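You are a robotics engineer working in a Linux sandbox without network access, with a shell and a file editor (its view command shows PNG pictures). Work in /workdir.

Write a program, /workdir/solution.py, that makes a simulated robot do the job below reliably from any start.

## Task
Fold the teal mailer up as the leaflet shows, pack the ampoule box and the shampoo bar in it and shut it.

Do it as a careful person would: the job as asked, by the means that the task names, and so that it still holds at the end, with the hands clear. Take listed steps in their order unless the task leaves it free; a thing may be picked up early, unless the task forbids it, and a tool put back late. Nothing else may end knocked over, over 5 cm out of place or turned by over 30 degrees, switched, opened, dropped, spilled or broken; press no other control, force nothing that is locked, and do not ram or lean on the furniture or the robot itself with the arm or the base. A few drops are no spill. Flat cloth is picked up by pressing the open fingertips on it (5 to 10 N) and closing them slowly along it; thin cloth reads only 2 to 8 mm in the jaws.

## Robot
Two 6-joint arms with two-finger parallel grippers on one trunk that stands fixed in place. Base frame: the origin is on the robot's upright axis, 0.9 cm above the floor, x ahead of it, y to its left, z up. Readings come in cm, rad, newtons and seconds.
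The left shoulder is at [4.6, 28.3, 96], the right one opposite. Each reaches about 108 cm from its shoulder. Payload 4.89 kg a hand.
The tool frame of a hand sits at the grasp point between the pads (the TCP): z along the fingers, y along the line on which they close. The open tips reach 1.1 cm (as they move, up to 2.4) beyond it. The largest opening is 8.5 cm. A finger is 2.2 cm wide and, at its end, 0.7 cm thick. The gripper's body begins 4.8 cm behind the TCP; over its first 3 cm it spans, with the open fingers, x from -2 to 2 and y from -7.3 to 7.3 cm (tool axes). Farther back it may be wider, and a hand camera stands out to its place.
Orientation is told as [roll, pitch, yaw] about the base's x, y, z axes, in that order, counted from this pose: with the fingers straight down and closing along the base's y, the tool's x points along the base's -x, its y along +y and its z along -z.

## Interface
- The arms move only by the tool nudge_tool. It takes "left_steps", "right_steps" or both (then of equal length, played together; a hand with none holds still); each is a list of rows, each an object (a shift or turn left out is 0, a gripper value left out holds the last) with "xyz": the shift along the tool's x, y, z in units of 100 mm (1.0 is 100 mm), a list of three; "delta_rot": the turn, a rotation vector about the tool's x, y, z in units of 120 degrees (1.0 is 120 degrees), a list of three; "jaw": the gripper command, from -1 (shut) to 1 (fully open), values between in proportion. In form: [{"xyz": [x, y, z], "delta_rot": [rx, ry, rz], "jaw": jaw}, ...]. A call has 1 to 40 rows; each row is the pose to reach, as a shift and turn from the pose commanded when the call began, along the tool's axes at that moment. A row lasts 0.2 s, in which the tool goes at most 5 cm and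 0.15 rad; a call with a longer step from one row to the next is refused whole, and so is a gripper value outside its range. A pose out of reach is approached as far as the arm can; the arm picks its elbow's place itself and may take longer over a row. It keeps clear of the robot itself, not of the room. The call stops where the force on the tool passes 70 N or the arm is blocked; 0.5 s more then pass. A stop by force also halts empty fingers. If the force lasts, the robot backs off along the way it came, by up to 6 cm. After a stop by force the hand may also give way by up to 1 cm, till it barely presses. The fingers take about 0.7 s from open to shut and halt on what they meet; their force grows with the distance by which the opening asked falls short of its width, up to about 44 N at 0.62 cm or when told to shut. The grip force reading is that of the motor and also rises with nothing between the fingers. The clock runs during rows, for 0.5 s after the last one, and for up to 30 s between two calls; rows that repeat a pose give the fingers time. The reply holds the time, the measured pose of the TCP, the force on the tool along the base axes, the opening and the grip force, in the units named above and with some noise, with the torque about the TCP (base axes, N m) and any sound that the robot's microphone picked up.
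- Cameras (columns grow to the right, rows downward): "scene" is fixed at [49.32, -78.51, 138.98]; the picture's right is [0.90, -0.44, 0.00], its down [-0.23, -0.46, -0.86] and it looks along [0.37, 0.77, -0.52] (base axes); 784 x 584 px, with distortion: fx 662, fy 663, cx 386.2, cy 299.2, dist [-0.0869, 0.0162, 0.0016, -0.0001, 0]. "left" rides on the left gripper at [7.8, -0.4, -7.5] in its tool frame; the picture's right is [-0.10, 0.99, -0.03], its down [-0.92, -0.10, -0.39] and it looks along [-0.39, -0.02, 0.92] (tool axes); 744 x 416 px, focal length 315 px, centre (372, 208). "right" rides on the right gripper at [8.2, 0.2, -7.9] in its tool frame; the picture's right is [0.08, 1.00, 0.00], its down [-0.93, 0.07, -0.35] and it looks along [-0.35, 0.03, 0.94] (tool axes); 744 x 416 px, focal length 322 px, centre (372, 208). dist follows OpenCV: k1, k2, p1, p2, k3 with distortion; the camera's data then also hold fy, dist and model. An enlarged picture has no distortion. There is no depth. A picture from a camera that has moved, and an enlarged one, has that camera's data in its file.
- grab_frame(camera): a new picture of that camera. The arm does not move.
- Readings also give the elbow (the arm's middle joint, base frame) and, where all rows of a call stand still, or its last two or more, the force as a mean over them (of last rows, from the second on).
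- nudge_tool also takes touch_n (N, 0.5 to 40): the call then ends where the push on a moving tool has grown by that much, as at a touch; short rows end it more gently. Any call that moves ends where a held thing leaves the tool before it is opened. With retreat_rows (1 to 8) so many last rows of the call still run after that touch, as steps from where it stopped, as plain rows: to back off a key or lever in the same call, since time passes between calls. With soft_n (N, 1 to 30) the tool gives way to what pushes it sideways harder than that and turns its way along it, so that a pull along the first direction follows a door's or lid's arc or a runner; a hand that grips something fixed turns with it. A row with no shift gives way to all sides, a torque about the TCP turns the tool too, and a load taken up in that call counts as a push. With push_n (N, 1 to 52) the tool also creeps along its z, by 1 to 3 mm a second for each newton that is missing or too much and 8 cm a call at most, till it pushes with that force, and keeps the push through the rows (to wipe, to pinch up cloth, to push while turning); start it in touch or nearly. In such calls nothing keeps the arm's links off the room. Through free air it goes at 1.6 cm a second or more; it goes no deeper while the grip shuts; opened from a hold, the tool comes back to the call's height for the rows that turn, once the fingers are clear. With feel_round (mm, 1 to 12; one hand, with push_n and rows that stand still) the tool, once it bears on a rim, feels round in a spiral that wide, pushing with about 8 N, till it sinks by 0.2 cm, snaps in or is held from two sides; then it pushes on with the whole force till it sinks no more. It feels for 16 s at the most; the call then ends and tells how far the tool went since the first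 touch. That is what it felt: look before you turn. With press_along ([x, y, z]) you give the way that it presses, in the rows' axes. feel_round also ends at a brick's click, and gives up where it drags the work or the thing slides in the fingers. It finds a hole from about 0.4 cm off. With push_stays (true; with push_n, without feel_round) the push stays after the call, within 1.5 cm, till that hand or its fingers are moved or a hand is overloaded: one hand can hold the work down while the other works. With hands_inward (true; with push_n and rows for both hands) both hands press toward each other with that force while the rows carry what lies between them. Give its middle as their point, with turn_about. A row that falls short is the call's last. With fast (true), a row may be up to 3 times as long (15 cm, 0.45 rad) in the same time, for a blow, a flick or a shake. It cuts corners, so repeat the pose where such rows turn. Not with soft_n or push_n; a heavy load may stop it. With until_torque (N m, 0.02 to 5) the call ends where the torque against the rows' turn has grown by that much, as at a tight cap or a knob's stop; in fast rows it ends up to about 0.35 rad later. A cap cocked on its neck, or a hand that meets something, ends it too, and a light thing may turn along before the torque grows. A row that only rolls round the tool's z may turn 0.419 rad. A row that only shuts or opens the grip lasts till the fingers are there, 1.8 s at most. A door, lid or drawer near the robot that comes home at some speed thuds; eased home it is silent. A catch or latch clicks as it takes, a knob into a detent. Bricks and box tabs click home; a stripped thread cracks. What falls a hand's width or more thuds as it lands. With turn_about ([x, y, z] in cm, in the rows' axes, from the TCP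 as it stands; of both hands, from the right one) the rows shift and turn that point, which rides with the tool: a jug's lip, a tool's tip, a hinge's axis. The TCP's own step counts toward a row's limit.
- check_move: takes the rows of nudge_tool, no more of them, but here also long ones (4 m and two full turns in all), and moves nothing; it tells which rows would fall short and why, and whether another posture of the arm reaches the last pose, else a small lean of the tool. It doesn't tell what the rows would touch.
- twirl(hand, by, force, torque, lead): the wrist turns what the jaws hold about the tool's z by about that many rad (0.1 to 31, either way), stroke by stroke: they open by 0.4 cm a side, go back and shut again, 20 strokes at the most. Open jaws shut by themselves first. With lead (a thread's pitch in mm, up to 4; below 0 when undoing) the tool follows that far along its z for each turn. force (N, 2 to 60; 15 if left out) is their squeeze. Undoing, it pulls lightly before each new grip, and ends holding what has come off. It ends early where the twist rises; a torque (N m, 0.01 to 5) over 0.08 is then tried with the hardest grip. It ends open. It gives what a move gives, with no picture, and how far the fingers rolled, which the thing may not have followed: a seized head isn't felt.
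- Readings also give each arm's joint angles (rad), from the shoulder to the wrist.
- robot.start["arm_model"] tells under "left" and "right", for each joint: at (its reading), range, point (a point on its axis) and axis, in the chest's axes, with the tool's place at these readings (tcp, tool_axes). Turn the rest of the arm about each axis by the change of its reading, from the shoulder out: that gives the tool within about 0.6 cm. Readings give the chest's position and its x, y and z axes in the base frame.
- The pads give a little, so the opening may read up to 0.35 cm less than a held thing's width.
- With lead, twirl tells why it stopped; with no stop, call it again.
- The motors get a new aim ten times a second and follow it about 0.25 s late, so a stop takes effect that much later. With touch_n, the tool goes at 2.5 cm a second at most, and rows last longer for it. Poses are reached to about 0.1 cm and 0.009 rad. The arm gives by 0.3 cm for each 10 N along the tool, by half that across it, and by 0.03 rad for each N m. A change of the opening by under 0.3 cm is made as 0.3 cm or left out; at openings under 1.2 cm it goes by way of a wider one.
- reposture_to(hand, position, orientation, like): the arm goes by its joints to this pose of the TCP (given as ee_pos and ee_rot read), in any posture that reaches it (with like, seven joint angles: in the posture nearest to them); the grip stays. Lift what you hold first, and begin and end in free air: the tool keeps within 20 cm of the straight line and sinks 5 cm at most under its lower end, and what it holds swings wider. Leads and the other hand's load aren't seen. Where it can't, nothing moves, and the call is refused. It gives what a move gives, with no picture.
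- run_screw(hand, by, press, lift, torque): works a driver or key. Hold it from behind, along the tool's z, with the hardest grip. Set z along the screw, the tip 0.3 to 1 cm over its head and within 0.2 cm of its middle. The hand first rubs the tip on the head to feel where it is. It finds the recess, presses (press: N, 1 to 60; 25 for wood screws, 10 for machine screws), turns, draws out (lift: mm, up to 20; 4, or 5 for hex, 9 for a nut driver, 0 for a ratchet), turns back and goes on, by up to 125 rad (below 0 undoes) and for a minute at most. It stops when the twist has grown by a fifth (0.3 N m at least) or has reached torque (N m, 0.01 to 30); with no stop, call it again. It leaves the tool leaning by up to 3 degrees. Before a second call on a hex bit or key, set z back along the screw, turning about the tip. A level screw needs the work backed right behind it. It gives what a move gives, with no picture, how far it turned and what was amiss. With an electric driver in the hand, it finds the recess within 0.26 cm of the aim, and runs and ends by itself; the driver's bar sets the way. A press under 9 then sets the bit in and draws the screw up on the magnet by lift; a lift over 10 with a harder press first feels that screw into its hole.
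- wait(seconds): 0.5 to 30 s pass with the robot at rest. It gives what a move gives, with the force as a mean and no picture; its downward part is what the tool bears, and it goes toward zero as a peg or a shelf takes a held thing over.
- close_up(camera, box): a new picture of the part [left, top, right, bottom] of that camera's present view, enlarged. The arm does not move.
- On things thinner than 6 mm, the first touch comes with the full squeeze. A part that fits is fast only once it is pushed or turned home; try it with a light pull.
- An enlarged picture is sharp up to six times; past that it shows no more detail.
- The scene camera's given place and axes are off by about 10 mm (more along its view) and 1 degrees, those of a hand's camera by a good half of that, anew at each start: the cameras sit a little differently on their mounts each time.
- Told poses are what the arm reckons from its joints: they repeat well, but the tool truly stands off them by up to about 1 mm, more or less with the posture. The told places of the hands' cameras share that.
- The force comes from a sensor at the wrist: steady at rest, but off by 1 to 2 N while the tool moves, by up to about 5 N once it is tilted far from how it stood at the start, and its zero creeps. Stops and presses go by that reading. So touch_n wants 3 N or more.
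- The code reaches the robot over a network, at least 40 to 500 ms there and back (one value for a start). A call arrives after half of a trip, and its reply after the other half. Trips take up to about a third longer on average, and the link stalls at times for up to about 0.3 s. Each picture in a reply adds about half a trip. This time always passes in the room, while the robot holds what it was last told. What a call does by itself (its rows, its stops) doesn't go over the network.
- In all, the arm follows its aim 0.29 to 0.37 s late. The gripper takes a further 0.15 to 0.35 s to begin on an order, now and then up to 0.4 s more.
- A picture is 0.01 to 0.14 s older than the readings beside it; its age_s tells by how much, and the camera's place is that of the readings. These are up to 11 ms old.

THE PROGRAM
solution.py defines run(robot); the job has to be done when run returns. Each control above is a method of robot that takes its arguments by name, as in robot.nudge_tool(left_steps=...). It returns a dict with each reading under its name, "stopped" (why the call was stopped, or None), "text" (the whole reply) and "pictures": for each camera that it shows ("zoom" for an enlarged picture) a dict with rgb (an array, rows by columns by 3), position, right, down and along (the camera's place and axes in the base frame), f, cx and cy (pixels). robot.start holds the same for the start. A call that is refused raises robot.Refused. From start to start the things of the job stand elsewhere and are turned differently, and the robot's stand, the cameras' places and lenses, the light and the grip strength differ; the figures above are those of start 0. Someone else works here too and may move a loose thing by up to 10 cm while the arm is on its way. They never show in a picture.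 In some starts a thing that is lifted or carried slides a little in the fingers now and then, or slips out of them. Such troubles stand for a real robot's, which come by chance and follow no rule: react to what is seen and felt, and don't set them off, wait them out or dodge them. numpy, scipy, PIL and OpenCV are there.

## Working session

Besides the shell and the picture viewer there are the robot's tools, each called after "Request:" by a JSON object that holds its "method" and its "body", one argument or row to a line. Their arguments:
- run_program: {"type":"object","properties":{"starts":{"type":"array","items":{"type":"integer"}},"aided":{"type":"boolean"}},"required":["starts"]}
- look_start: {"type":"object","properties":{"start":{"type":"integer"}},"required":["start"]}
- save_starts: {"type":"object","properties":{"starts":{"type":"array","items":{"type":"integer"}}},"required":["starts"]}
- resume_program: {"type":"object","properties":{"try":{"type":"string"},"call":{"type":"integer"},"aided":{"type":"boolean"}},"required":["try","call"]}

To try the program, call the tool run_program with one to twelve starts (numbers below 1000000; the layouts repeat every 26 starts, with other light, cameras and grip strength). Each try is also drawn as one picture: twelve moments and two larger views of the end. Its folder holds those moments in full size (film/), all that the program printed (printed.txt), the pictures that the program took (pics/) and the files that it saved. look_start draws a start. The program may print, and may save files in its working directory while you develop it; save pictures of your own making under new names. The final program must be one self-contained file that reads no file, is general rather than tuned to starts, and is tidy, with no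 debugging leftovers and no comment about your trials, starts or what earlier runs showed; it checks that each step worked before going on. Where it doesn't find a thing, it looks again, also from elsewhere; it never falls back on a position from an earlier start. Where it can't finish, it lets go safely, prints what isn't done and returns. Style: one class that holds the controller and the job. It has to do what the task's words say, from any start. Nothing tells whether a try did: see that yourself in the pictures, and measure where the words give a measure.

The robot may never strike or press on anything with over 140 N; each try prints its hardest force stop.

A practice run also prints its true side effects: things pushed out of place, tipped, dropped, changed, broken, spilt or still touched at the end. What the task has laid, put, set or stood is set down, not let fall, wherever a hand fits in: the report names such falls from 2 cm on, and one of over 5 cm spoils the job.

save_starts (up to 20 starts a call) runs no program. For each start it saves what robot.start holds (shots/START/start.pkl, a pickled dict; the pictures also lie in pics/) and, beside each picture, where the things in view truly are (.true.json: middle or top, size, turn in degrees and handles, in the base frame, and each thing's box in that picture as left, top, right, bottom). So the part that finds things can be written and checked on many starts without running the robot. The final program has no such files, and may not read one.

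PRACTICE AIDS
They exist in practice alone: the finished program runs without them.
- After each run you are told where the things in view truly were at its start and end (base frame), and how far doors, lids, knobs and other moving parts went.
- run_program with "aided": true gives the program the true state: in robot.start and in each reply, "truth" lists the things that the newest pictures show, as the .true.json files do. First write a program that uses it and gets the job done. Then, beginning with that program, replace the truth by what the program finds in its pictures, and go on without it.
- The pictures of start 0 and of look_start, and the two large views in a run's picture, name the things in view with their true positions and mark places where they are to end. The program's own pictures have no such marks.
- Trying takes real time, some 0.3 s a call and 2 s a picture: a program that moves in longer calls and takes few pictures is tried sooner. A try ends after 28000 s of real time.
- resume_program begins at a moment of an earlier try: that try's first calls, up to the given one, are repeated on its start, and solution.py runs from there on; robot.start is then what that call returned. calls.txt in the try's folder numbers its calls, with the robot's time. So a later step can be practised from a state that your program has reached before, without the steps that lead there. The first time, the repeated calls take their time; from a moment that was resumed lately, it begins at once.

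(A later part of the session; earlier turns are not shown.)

Request:
{"method": "run_program", "body": {
  "starts": [2,5,9,10,16,25],
  "aided": true
}}

```text
start 2: the program ran to its end; ended at 52 s after 23 calls; force stops 0; side effects: none; picture: runs/041_start2/film.png
truly, at the start (base frame, cm): teal mailer middle [72.0, 35.1, 78.5], turned -51.0 degrees; ampoule box middle [96.9, 0.9, 80.0], turned -171.0 degrees; teal mailer inside top [72.3, 35.3, 78.6], turned -51.0 degrees; shampoo bar middle [85.7, -8.1, 80.3], turned 66.0 degrees; teal mailer left front ear middle [57.6, 39.1, 78.5], turned to -0.0 degrees (shut 90.0, open 0.0); teal mailer left outer wall middle [63.5, 45.7, 78.5], turned to -0.0 degrees (shut 90.0, open 0.0); teal mailer left wall top middle [61.1, 48.6, 78.5], turned to 0.0 degrees (shut 90.0, open 0.0); teal mailer left inner wall middle [58.8, 51.5, 78.5], turned to 0.0 degrees (shut 90.0, open 0.0); teal mailer front wall middle [65.2, 29.6, 78.5], turned to 0.0 degrees (shut 90.0, open 0.0); teal mailer left back ear middle [71.2, 50.0, 78.5], turned to 0.0 degrees (shut 90.0, open 0.0); teal mailer back wall middle [78.9, 40.6, 78.5], turned to -0.0 degrees (shut 90.0, open 0.0); teal mailer right front ear middle [72.9, 20.2, 78.5], turned to -0.0 degrees (shut 90.0, open 0.0); teal mailer left lid wing middle [78.4, 55.0, 78.5], turned to 0.0 degrees (shut 90.0, open 0.0); teal mailer right outer wall middle [80.5, 24.5, 78.5], turned to -0.0 degrees (shut 90.0, open 0.0)
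truly, at the end (base frame, cm): teal mailer middle [72.0, 35.1, 78.5], turned -51.0 degrees; ampoule box middle [96.9, 0.9, 80.0], turned -171.0 degrees; teal mailer inside top [72.3, 35.3, 78.6], turned -51.0 degrees; shampoo bar middle [85.7, -8.1, 80.3], turned 66.0 degrees; teal mailer front wall middle [65.2, 29.6, 78.5], turned to -0.0 degrees (shut 90.0, open 0.0); teal mailer right front ear middle [72.9, 20.2, 78.5], turned to -0.0 degrees (shut 90.0, open 0.0); teal mailer right outer wall middle [80.5, 24.5, 78.5], turned to -0.0 degrees (shut 90.0, open 0.0); teal mailer right wall top middle [82.9, 21.5, 78.5], turned to 0.0 degrees (shut 90.0, open 0.0); teal mailer left front ear middle [57.6, 39.1, 78.5], turned to -0.0 degrees (shut 90.0, open 0.0); teal mailer back wall middle [78.9, 40.6, 78.5], turned to -0.0 degrees (shut 90.0, open 0.0); teal mailer right back ear middle [86.4, 31.0, 78.5], turned to -0.0 degrees (shut 90.0, open 0.0); teal mailer right inner wall middle [85.2, 18.6, 78.5], turned to 0.0 degrees (shut 90.0, open 0.0); teal mailer left outer wall middle [63.5, 45.7, 78.5], turned to -0.0 degrees (shut 90.0, open 0.0); teal mailer left wall top middle [61.1, 48.6, 78.5], turned to 0.0 degrees (shut 90.0, open 0.0); teal mailer left back ear middle [71.2, 50.0, 78.5], turned to 0.0 degrees (shut 90.0, open 0.0); teal mailer lid middle [85.6, 46.0, 78.5], turned to 0.0 degrees (shut 90.0, open 0.0)
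truly, parts that move: teal mailer left front ear turns from 90 (shut) to 0 (open) degrees: -0 at the start, -0 to -0 on the way, -0 at the end; teal mailer left outer wall turns from 90 (shut) to 0 (open) degrees: -0 at the start, -0 to -0 on the way, -0 at the end; teal mailer left wall top turns from 90 (shut) to 0 (open) degrees: 0 at the start, 0 to 0 on the way, 0 at the end; teal mailer left inner wall turns from 90 (shut) to 0 (open) degrees: 0 at the start, 0 to 0 on the way, 0 at the end; teal mailer front wall turns from 90 (shut) to 0 (open) degrees: 0 at the start, 0 to 0 on the way, -0 at the end; teal mailer left back ear turns from 90 (shut) to 0 (open) degrees: 0 at the start, 0 to 0 on the way, 0 at the end; teal mailer back wall turns from 90 (shut) to 0 (open) degrees: -0 at the start, -0 to -0 on the way, -0 at the end; teal mailer right front ear turns from 90 (shut) to 0 (open) degrees: -0 at the start, -0 to -0 on the way, -0 at the end

start 5: the program ran to its end; ended at 56 s after 23 calls; force stops 0; side effects: none; picture: runs/041_start5/film.png
truly, at the start (base frame, cm): teal mailer middle [70.6, 38.6, 78.7], turned -76.0 degrees; ampoule box middle [92.0, 0.7, 80.3], turned 176.0 degrees; teal mailer inside top [71.1, 38.7, 78.9], turned -76.0 degrees; shampoo bar middle [70.8, 2.2, 80.4], turned -153.0 degrees; teal mailer left front ear middle [58.6, 47.8, 78.8], turned to 0.8 degrees (shut 90.0, open 0.0); teal mailer left wall top middle [66.3, 55.5, 78.7], turned to 0.2 degrees (shut 90.0, open 0.0); teal mailer left outer wall middle [67.3, 51.6, 78.7], turned to 0.0 degrees (shut 90.0, open 0.0); teal mailer left inner wall middle [65.3, 59.4, 78.8], turned to 0.2 degrees (shut 90.0, open 0.0); teal mailer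 front wall middle [61.4, 36.3, 78.7], turned to -0.1 degrees (shut 90.0, open 0.0); teal mailer left back ear middle [76.8, 52.4, 78.7], turned to 0.4 degrees (shut 90.0, open 0.0); teal mailer back wall middle [79.9, 41.0, 78.7], turned to -0.2 degrees (shut 90.0, open 0.0); teal mailer right front ear middle [64.5, 24.8, 78.7], turned to -0.1 degrees (shut 90.0, open 0.0)
truly, at the end (base frame, cm): teal mailer middle [70.6, 38.6, 78.7], turned -76.0 degrees; ampoule box middle [92.0, 0.7, 80.3], turned 176.0 degrees; teal mailer inside top [71.1, 38.7, 78.9], turned -76.0 degrees; shampoo bar middle [70.8, 2.2, 80.4], turned -153.0 degrees; teal mailer front wall middle [61.4, 36.3, 78.7], turned to 0.0 degrees (shut 90.0, open 0.0); teal mailer right outer wall middle [73.9, 25.7, 78.7], turned to -0.0 degrees (shut 90.0, open 0.0); teal mailer right front ear middle [64.5, 24.8, 78.7], turned to -0.0 degrees (shut 90.0, open 0.0); teal mailer back wall middle [79.9, 41.0, 78.7], turned to -0.0 degrees (shut 90.0, open 0.0); teal mailer right wall top middle [74.9, 21.7, 78.7], turned to 0.1 degrees (shut 90.0, open 0.0); teal mailer right back ear middle [82.6, 29.4, 78.7], turned to 0.0 degrees (shut 90.0, open 0.0); teal mailer left front ear middle [58.6, 47.8, 78.7], turned to 0.8 degrees (shut 90.0, open 0.0); teal mailer left outer wall middle [67.3, 51.6, 78.7], turned to 0.0 degrees (shut 90.0, open 0.0); teal mailer right inner wall middle [75.9, 17.8, 78.7], turned to 0.2 degrees (shut 90.0, open 0.0); teal mailer left back ear middle [76.8, 52.4, 78.7], turned to 0.4 degrees (shut 90.0, open 0.0); teal mailer left wall top middle [66.3, 55.5, 78.7], turned to 0.2 degrees (shut 90.0, open 0.0); teal mailer lid middle [89.0, 43.3, 78.7], turned to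 0.2 degrees (shut 90.0, open 0.0)
truly, parts that move: teal mailer left front ear turns from 90 (shut) to 0 (open) degrees: 0.8 at the start, 0.8 to 0.8 on the way, 0.8 at the end; teal mailer left wall top turns from 90 (shut) to 0 (open) degrees: 0.2 at the start, 0.2 to 0.2 on the way, 0.2 at the end; teal mailer left outer wall turns from 90 (shut) to 0 (open) degrees: 0 at the start, 0 to 0 on the way, 0 at the end; teal mailer left inner wall turns from 90 (shut) to 0 (open) degrees: 0.2 at the start, 0.2 to 0.2 on the way, 0.2 at the end; teal mailer front wall turns from 90 (shut) to 0 (open) degrees: -0.1 at the start, -0.1 to 0 on the way, 0 at the end; teal mailer left back ear turns from 90 (shut) to 0 (open) degrees: 0.4 at the start, 0.4 to 0.4 on the way, 0.4 at the end; teal mailer back wall turns from 90 (shut) to 0 (open) degrees: -0.2 at the start, -0.2 to -0 on the way, -0 at the end; teal mailer right front ear turns from 90 (shut) to 0 (open) degrees: -0.1 at the start, -0.1 to -0 on the way, -0 at the end

start 9: the program ran to its end; ended at 51 s after 23 calls; force stops 0; side effects: none; picture: runs/041_start9/film.png
truly, at the start (base frame, cm): teal mailer middle [78.2, 18.3, 77.6], turned -91.0 degrees; ampoule box middle [87.9, -25.1, 79.2], turned -103.0 degrees; teal mailer inside top [78.6, 18.3, 77.7], turned -91.0 degrees; shampoo bar middle [80.7, -14.3, 79.2], turned 146.0 degrees; teal mailer left front ear middle [69.4, 29.0, 77.6], turned to -0.0 degrees (shut 90.0, open 0.0); teal mailer left wall top middle [78.5, 34.5, 77.6], turned to 0.0 degrees (shut 90.0, open 0.0); teal mailer left outer wall middle [78.4, 30.5, 77.6], turned to -0.0 degrees (shut 90.0, open 0.0); teal mailer left inner wall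 middle [78.5, 38.5, 77.6], turned to 0.0 degrees (shut 90.0, open 0.0); teal mailer front wall middle [69.1, 18.4, 77.6], turned to 0.0 degrees (shut 90.0, open 0.0); teal mailer left back ear middle [87.4, 28.8, 77.6], turned to 0.0 degrees (shut 90.0, open 0.0); teal mailer right front ear middle [69.1, 7.8, 77.6], turned to -0.0 degrees (shut 90.0, open 0.0); teal mailer back wall middle [87.4, 18.1, 77.6], turned to -0.0 degrees (shut 90.0, open 0.0); teal mailer right outer wall middle [78.1, 6.0, 77.6], turned to -0.0 degrees (shut 90.0, open 0.0); teal mailer left lid wing middle [96.4, 28.2, 77.6], turned to 0.0 degrees (shut 90.0, open 0.0); teal mailer right wall top middle [78.0, 2.0, 77.6], turned to 0.0 degrees (shut 90.0, open 0.0); teal mailer right back ear middle [87.1, 7.5, 77.6], turned to 0.0 degrees (shut 90.0, open 0.0)
truly, at the end (base frame, cm): teal mailer middle [78.2, 18.3, 77.6], turned -91.0 degrees; ampoule box middle [87.9, -25.1, 79.2], turned -103.0 degrees; teal mailer inside top [78.6, 18.3, 77.7], turned -91.0 degrees; shampoo bar middle [80.7, -14.3, 79.2], turned 146.0 degrees; teal mailer right outer wall middle [78.1, 6.0, 77.6], turned to -0.0 degrees (shut 90.0, open 0.0); teal mailer back wall middle [87.4, 18.1, 77.6], turned to -0.0 degrees (shut 90.0, open 0.0); teal mailer front wall middle [69.1, 18.4, 77.6], turned to -0.0 degrees (shut 90.0, open 0.0); teal mailer right back ear middle [87.1, 7.5, 77.6], turned to -0.0 degrees (shut 90.0, open 0.0); teal mailer right front ear middle [69.1, 7.8, 77.6], turned to -0.0 degrees (shut 90.0, open 0.0); teal mailer right wall top middle [78.0, 2.0, 77.6], turned to 0.0 degrees (shut 90.0, open 0.0); teal mailer left outer wall middle [78.4, 30.5, 77.6], turned to -0.0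 degrees (shut 90.0, open 0.0); teal mailer left back ear middle [87.4, 28.8, 77.6], turned to 0.0 degrees (shut 90.0, open 0.0); teal mailer left front ear middle [69.4, 29.0, 77.6], turned to -0.0 degrees (shut 90.0, open 0.0); teal mailer right inner wall middle [78.0, -1.9, 77.6], turned to 0.0 degrees (shut 90.0, open 0.0); teal mailer lid middle [96.3, 18.0, 77.6], turned to 0.0 degrees (shut 90.0, open 0.0); teal mailer right lid wing middle [96.2, 7.9, 77.6], turned to 0.0 degrees (shut 90.0, open 0.0)
truly, parts that move: teal mailer left front ear turns from 90 (shut) to 0 (open) degrees: -0 at the start, -0 to -0 on the way, -0 at the end; teal mailer left wall top turns from 90 (shut) to 0 (open) degrees: 0 at the start, 0 to 0 on the way, 0 at the end; teal mailer left outer wall turns from 90 (shut) to 0 (open) degrees: -0 at the start, -0 to -0 on the way, -0 at the end; teal mailer left inner wall turns from 90 (shut) to 0 (open) degrees: 0 at the start, 0 to 0 on the way, 0 at the end; teal mailer front wall turns from 90 (shut) to 0 (open) degrees: 0 at the start, 0 to 0 on the way, -0 at the end; teal mailer left back ear turns from 90 (shut) to 0 (open) degrees: 0 at the start, 0 to 0 on the way, 0 at the end; teal mailer right front ear turns from 90 (shut) to 0 (open) degrees: -0 at the start, -0 to -0 on the way, -0 at the end; teal mailer back wall turns from 90 (shut) to 0 (open) degrees: -0 at the start, -0 to -0 on the way, -0 at the end

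start 10: the program ran to its end; ended at 59 s after 23 calls; force stops 0; side effects: none; picture: runs/041_start10/film.png
truly, at the start (base frame, cm): teal mailer middle [77.3, 39.6, 77.5], turned -74.0 degrees; ampoule box middle [96.1, 12.4, 79.1], turned -130.0 degrees; teal mailer inside top [77.7, 39.7, 77.6], turned -74.0 degrees; shampoo bar middle [86.0, 0.4, 79.2], turned 9.0 degrees; teal mailer left front ear middle [65.8, 49.1, 77.5], turned to -0.0 degrees (shut 90.0, open 0.0); teal mailer front wall middle [69.0, 37.2, 77.5], turned to 0.0 degrees (shut 90.0, open 0.0); teal mailer left outer wall middle [73.7, 52.6, 77.5], turned to -0.0 degrees (shut 90.0, open 0.0); teal mailer left wall top middle [72.7, 56.1, 77.5], turned to 0.0 degrees (shut 90.0, open 0.0); teal mailer left inner wall middle [71.7, 59.5, 77.5], turned to 0.0 degrees (shut 90.0, open 0.0); teal mailer right front ear middle [72.4, 25.5, 77.5], turned to -0.0 degrees (shut 90.0, open 0.0); teal mailer left back ear middle [82.2, 53.6, 77.5], turned to 0.0 degrees (shut 90.0, open 0.0); teal mailer back wall middle [85.7, 41.9, 77.5], turned to -0.0 degrees (shut 90.0, open 0.0); teal mailer right outer wall middle [80.9, 26.5, 77.5], turned to -0.0 degrees (shut 90.0, open 0.0); teal mailer right wall top middle [81.9, 23.0, 77.5], turned to 0.0 degrees (shut 90.0, open 0.0); teal mailer right back ear middle [88.8, 30.0, 77.5], turned to 0.0 degrees (shut 90.0, open 0.0); teal mailer right inner wall middle [82.9, 19.6, 77.5], turned to 0.0 degrees (shut 90.0, open 0.0)
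truly, at the end (base frame, cm): teal mailer middle [77.3, 39.6, 77.5], turned -74.0 degrees; ampoule box middle [96.1, 12.4, 79.1], turned -130.0 degrees; teal mailer inside top [77.7, 39.7, 77.6], turned -74.0 degrees; shampoo bar middle [86.0, 0.4, 79.2], turned 9.0 degrees; teal mailer right front ear middle [72.4, 25.5, 77.5], turned to -0.0 degrees (shut 90.0, open 0.0); teal mailer right outer wall middle [80.9, 26.5, 77.5], turned to -0.0 degrees (shut 90.0, open 0.0); teal mailer front wall middle [69.0, 37.2, 77.5], turned to -0.0 degrees (shut 90.0, open 0.0); teal mailer right wall top middle [81.9, 23.0, 77.5], turned to 0.0 degrees (shut 90.0, open 0.0); teal mailer right inner wall middle [82.9, 19.6, 77.5], turned to 0.0 degrees (shut 90.0, open 0.0); teal mailer right back ear middle [88.8, 30.0, 77.5], turned to -0.0 degrees (shut 90.0, open 0.0); teal mailer back wall middle [85.7, 41.9, 77.5], turned to -0.0 degrees (shut 90.0, open 0.0); teal mailer left front ear middle [65.8, 49.1, 77.5], turned to -0.0 degrees (shut 90.0, open 0.0); teal mailer left outer wall middle [73.7, 52.6, 77.5], turned to -0.0 degrees (shut 90.0, open 0.0); teal mailer right lid wing middle [96.9, 33.1, 77.5], turned to 0.0 degrees (shut 90.0, open 0.0); teal mailer lid middle [93.8, 44.2, 77.5], turned to 0.0 degrees (shut 90.0, open 0.0); teal mailer left back ear middle [82.2, 53.6, 77.5], turned to 0.0 degrees (shut 90.0, open 0.0)
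truly, parts that move: teal mailer left front ear turns from 90 (shut) to 0 (open) degrees: -0 at the start, -0 to -0 on the way, -0 at the end; teal mailer front wall turns from 90 (shut) to 0 (open) degrees: 0 at the start, 0 to 0 on the way, -0 at the end; teal mailer left outer wall turns from 90 (shut) to 0 (open) degrees: -0 at the start, -0 to -0 on the way, -0 at the end; teal mailer left wall top turns from 90 (shut) to 0 (open) degrees: 0 at the start, 0 to 0 on the way, 0 at the end; teal mailer left inner wall turns from 90 (shut) to 0 (open) degrees: 0 at the start, 0 to 0 on the way, 0 at the end; teal mailer right front ear turns from 90 (shut) to 0 (open) degrees: -0 at the start, -0 to -0 on the way, -0 at the end; teal mailer left back ear turns from 90 (shut) to 0 (open) degrees: 0 at the start, 0 to 0 on the way, 0 at the end; teal mailer back wall turns from 90 (shut) to 0 (open) degrees: -0 at the start, -0 to -0 on the way, -0 at the end

start 16: the program ran to its end; ended at 53 s after 23 calls; force stops 0; side effects: none; picture: runs/041_start16/film.png
truly, at the start (base frame, cm): teal mailer middle [75.7, 0.5, 77.7], turned -65.0 degrees; ampoule box middle [83.0, -44.8, 79.3], turned 160.0 degrees; teal mailer inside top [76.1, 0.7, 77.8], turned -65.0 degrees; shampoo bar middle [70.0, -34.4, 79.3], turned -175.0 degrees; teal mailer left front ear middle [62.2, 7.5, 77.7], turned to -0.0 degrees (shut 90.0, open 0.0); teal mailer left outer wall middle [70.0, 12.6, 77.7], turned to -0.0 degrees (shut 90.0, open 0.0); teal mailer left wall top middle [68.4, 16.0, 77.7], turned to -0.0 degrees (shut 90.0, open 0.0); teal mailer front wall middle [67.2, -3.5, 77.7], turned to 0.0 degrees (shut 90.0, open 0.0); teal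 mailer left inner wall middle [66.7, 19.5, 77.7], turned to 0.0 degrees (shut 90.0, open 0.0); kit board middle [78.5, -37.1, 77.9], turned -105.0 degrees; teal mailer left back ear middle [78.9, 15.4, 77.7], turned to 0.0 degrees (shut 90.0, open 0.0); teal mailer right front ear middle [72.5, -14.4, 77.7], turned to -0.0 degrees (shut 90.0, open 0.0); rubber stamp middle [82.7, -53.8, 81.4], turned -84.0 degrees; teal mailer back wall middle [84.3, 4.6, 77.7], turned to -0.0 degrees (shut 90.0, open 0.0); teal mailer right outer wall middle [81.5, -11.5, 77.7], turned to -0.0 degrees (shut 90.0, open 0.0); teal mailer right inner wall middle [84.7, -18.4, 77.7], turned to 0.0 degrees (shut 90.0, open 0.0)
truly, at the end (base frame, cm): teal mailer middle [75.7, 0.5, 77.7], turned -65.0 degrees; ampoule box middle [83.0, -44.8, 79.3], turned 160.0 degrees; teal mailer inside top [76.1, 0.7, 77.8], turned -65.0 degrees; shampoo bar middle [70.0, -34.4, 79.3], turned -175.0 degrees; teal mailer back wall middle [84.3, 4.6, 77.7], turned to -0.0 degrees (shut 90.0, open 0.0); teal mailer front wall middle [67.2, -3.5, 77.7], turned to -0.0 degrees (shut 90.0, open 0.0); teal mailer left outer wall middle [70.0, 12.6, 77.7], turned to -0.0 degrees (shut 90.0, open 0.0); teal mailer right outer wall middle [81.5, -11.5, 77.7], turned to -0.0 degrees (shut 90.0, open 0.0); teal mailer left back ear middle [78.9, 15.4, 77.7], turned to 0.0 degrees (shut 90.0, open 0.0); teal mailer right back ear middle [89.3, -6.4, 77.7], turned to -0.0 degrees (shut 90.0, open 0.0); teal mailer left front ear middle [62.2, 7.5, 77.7], turned to -0.0 degrees (shut 90.0, open 0.0); teal mailer right front ear middle [72.5, -14.4, 77.7], turned to -0.0 degrees (shut 90.0, open 0.0); teal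 mailer lid middle [92.6, 8.5, 77.7], turned to 0.0 degrees (shut 90.0, open 0.0); teal mailer left wall top middle [68.4, 16.0, 77.7], turned to 0.0 degrees (shut 90.0, open 0.0); teal mailer right wall top middle [83.1, -15.0, 77.7], turned to 0.0 degrees (shut 90.0, open 0.0); teal mailer left lid wing middle [87.7, 18.7, 77.7], turned to 0.0 degrees (shut 90.0, open 0.0)
truly, parts that move: teal mailer left front ear turns from 90 (shut) to 0 (open) degrees: -0 at the start, -0 to -0 on the way, -0 at the end; teal mailer left outer wall turns from 90 (shut) to 0 (open) degrees: -0 at the start, -0 to -0 on the way, -0 at the end; teal mailer left wall top turns from 90 (shut) to 0 (open) degrees: -0 at the start, -0 to -0 on the way, 0 at the end; teal mailer front wall turns from 90 (shut) to 0 (open) degrees: 0 at the start, 0 to 0 on the way, -0 at the end; teal mailer left inner wall turns from 90 (shut) to 0 (open) degrees: 0 at the start, 0 to 0 on the way, 0 at the end; teal mailer left back ear turns from 90 (shut) to 0 (open) degrees: 0 at the start, 0 to 0 on the way, 0 at the end; teal mailer right front ear turns from 90 (shut) to 0 (open) degrees: -0 at the start, -0 to -0 on the way, -0 at the end; teal mailer back wall turns from 90 (shut) to 0 (open) degrees: -0 at the start, -0 to -0 on the way, -0 at the end

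start 25: the program ran to its end; ended at 53 s after 23 calls; force stops 0; side effects: none; picture: runs/041_start25/film.png
truly, at the start (base frame, cm): teal mailer middle [77.8, 43.6, 78.9], turned -66.0 degrees; ampoule box middle [93.5, 13.4, 80.6], turned -73.0 degrees; teal mailer inside top [78.2, 43.8, 79.1], turned -66.0 degrees; shampoo bar middle [81.5, 4.3, 80.7], turned 148.0 degrees; teal mailer left front ear middle [64.7, 51.1, 78.9], turned to -0.0 degrees (shut 90.0, open 0.0); teal mailer front wall middle [69.5, 40.0, 78.9], turned to 0.0 degrees (shut 90.0, open 0.0); teal mailer right front ear middle [74.6, 28.9, 78.9], turned to -0.0 degrees (shut 90.0, open 0.0); teal mailer left outer wall middle [72.5, 55.6, 78.9], turned to -0.0 degrees (shut 90.0, open 0.0); teal mailer left wall top middle [71.1, 58.8, 78.9], turned to 0.0 degrees (shut 90.0, open 0.0); teal mailer left inner wall middle [69.7, 62.0, 78.9], turned to 0.0 degrees (shut 90.0, open 0.0)
truly, at the end (base frame, cm): teal mailer middle [77.8, 43.6, 78.9], turned -66.0 degrees; ampoule box middle [93.5, 13.4, 80.6], turned -73.0 degrees; teal mailer inside top [78.2, 43.8, 79.1], turned -66.0 degrees; shampoo bar middle [81.5, 4.3, 80.7], turned 148.0 degrees; teal mailer front wall middle [69.5, 40.0, 78.9], turned to 0.0 degrees (shut 90.0, open 0.0); teal mailer right front ear middle [74.6, 28.9, 78.9], turned to -0.0 degrees (shut 90.0, open 0.0); teal mailer right outer wall middle [83.1, 31.6, 78.9], turned to -0.0 degrees (shut 90.0, open 0.0); teal mailer right wall top middle [84.5, 28.4, 78.9], turned to 0.0 degrees (shut 90.0, open 0.0); teal mailer left front ear middle [64.7, 51.1, 78.9], turned to -0.0 degrees (shut 90.0, open 0.0); teal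 mailer right inner wall middle [85.9, 25.2, 78.9], turned to 0.0 degrees (shut 90.0, open 0.0); teal mailer back wall middle [86.0, 47.2, 78.9], turned to -0.0 degrees (shut 90.0, open 0.0); teal mailer right back ear middle [90.8, 36.1, 78.9], turned to -0.0 degrees (shut 90.0, open 0.0); teal mailer left outer wall middle [72.5, 55.6, 78.9], turned to -0.0 degrees (shut 90.0, open 0.0); teal mailer left wall top middle [71.1, 58.8, 78.9], turned to 0.0 degrees (shut 90.0, open 0.0); teal mailer left back ear middle [81.0, 58.3, 78.9], turned to 0.0 degrees (shut 90.0, open 0.0); teal mailer left inner wall middle [69.7, 62.0, 78.9], turned to 0.0 degrees (shut 90.0, open 0.0)
truly, parts that move: teal mailer left front ear turns from 90 (shut) to 0 (open) degrees: -0 at the start, -0 to -0 on the way, -0 at the end; teal mailer front wall turns from 90 (shut) to 0 (open) degrees: 0 at the start, 0 to 0 on the way, 0 at the end; teal mailer right front ear turns from 90 (shut) to 0 (open) degrees: -0 at the start, -0 to -0 on the way, -0 at the end; teal mailer left outer wall turns from 90 (shut) to 0 (open) degrees: -0 at the start, -0 to -0 on the way, -0 at the end; teal mailer left wall top turns from 90 (shut) to 0 (open) degrees: 0 at the start, 0 to 0 on the way, 0 at the end; teal mailer left inner wall turns from 90 (shut) to 0 (open) degrees: 0 at the start, 0 to 0 on the way, 0 at the end; teal mailer back wall turns from 90 (shut) to 0 (open) degrees: -0 at the start, -0 to -0 on the way, -0 at the end; teal mailer left back ear turns from 90 (shut) to 0 (open) degrees: 0 at the start, 0 to 0 on the way, 0 at the end
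```

```bash
cd /workdir; for d in $(ls -d runs/* | tail -6); do echo $d; cat $d/log.txt | cut -c1-260; done; ls $d $d/pics | head -40 | tr '\n' ' '
```

```text
runs/041_start10
0 #3 found  | e(0.37,-0.23,0.26,-0.7)
22 #6 left  | e(0.09,-0.11,0.11,-0.4)
35 #6 level -0.06  | e(0.09,-0.11,0.11,-0.4)
56 #10 calibrated 0.94  | e(0.03,-0.12,0.04,-0.3)
[20.50803614 10.74644441  6.57097157] [20.4, 10.7, 0.3] {'scene': array([-0.2, -0. , -0.2, -0.1, -0.4, -0.9]), 'left': array([-0. , -0.3, -0.7, -0.3, -0.5, -0.5]), 'right': array([ 0.2, -0.1,  1.3,  0.1, -0.6,  0. ])}
MARK survey 58.5
runs/041_start16
0 #3 found  | e(0.38,-0.19,-0.66,0.4)
21 #6 left  | e(0.03,-0.05,-0.52,0.5)
31 #6 level 0.55  | e(0.03,-0.05,-0.52,0.5)
50 #10 calibrated 0.94  | e(0.03,-0.01,0.03,0.6)
[19.73572727 11.82988738  6.99228028] [19.6, 11.8, 0.3] {'scene': array([ 0.2, -0.2,  0.3,  0.3,  0.7, -1. ]), 'left': array([ 0.1,  0.3, -0.6, -0.2, -0.2, -0.1]), 'right': array([ 0.4, -0.4, -1.2,  0.8, -0.5, -0.2])}
MARK survey 52.5
runs/041_start2
0 #3 found  | e(-0.42,-0.68,-0.08,-0.5)
20 #6 left  | e(0.00,-0.10,0.20,-0.2)
32 #6 level -0.15  | e(0.00,-0.10,0.20,-0.2)
50 #10 calibrated 0.95  | e(-0.04,-0.07,0.05,-0.2)
[20.32272731 10.73943137  6.90483659] [20.2, 10.7, 0.3] {'scene': array([ 0.2, -0.9,  0.5, -0.1, -0.7, -0.4]), 'left': array([ 0.3,  0. ,  0.3,  0. ,  0.3, -0. ]), 'right': array([-0.1, -0.5, -0.7,  0.2, -0.1, -0.3])}
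MARK survey 52.0
runs/041_start25
0 #3 found  | e(0.46,-0.44,0.22,-0.1)
18 #6 left  | e(-0.11,-0.02,0.36,-0.2)
32 #6 level -0.28  | e(-0.11,-0.02,0.36,-0.2)
51 #10 calibrated 0.94 R[-4,2,1]o8.5 | e(-0.14,-0.00,0.08,-0.1)
[20.13166484 11.80434921  6.38057091] [19.8, 11.7, 0.3] {'scene': array([-0.3, -0.1,  1.1, -0.4, -0.8,  0.4]), 'left': array([ 0.6,  0. , -0.4,  0.4, -0.1, -0.6]), 'right': array([ 0.1, -0.1,  0.3,  0.3, -0.5, -0.3])}
MARK survey 52.9
runs/041_start5
0 #3 found  | e(1.17,-0.55,0.46,-0.1)
21 #6 left  | e(0.07,-0.01,0.36,0.2)
34 #6 level -0.26  | e(0.07,-0.01,0.36,0.2)
54 #10 calibrated 0.90  | e(-0.01,-0.05,0.10,0.3)
[19.31777619 11.57521248  7.43863522] [19.2, 11.6, 0.3] {'scene': array([-0.5, -0. ,  0.3,  0. , -0.1, -0.4]), 'left': array([-0.3, -1.2, -0.2, -0.3,  0.1, -0.9]), 'right': array([ 0.1, -0.2, -1. , -0.4, -0.2,  0. ])}
MARK survey 55.7
runs/041_start9
0 #3 found  | e(0.04,-0.38,0.81,0.4)
18 #6 left  | e(0.08,-0.06,0.60,0.6)
32 #6 level -0.55  | e(0.08,-0.06,0.60,0.6)
49 #10 calibrated 0.95  | e(0.03,-0.09,0.05,0.3)
[17.15099596 10.88543358  7.32429371] [17.1, 10.9, 0.3] {'scene': array([-0.6, -0.1, -0.7, -0.9, -0.3,  0.1]), 'left': array([ 0.5, -0.4,  0.1, -0.2, -0. ,  0.1]), 'right': array([ 0.2, -0.5,  1.2,  0.4, -0.1, -0.1])}
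MARK survey 51.4
runs/041_start9: calls.txt film film.png log.txt looks.pkl mark_survey.pkl pics printed.txt solution.py  runs/041_start9/pics: 000_left.json 000_left.png 000_right.json 000_right.png 000_scene.json 000_scene.png 001_scene.json 001_scene.png 002_left.json 002_left.png 003_right.json 003_right.png 007_left.json 007_left.png 010_left.json 010_left.png 012_left.json 012_left.png 021_scene.json 021_scene.png 023_right.json 023_right.png 026_right.json 026_right.png 028_right.json 028_right.png 
```

```bash
cd /workdir && ls && wc -l src/*.py
```

```text
build.py
hm
kin.py
lg
lib0.py
log.txt
mont.py
offl.py
old
pics
runs
shots
solution.py
src
start0
t2.py
t_find.py
t_ik.py
tools.py
view
x1.py
x2.py
x3.py
x4.py
x4w.py
x5.py
x5p.py
x6.py
x7.py
x8.py
zm
  294 src/a_geom.py
  209 src/b_vision.py
  174 src/c_motion.py
  159 src/d_sight.py
   57 src/dev.py
  132 src/e_walls.py
   53 src/f_sides.py
   74 src/g_lid.py
 1152 total
```

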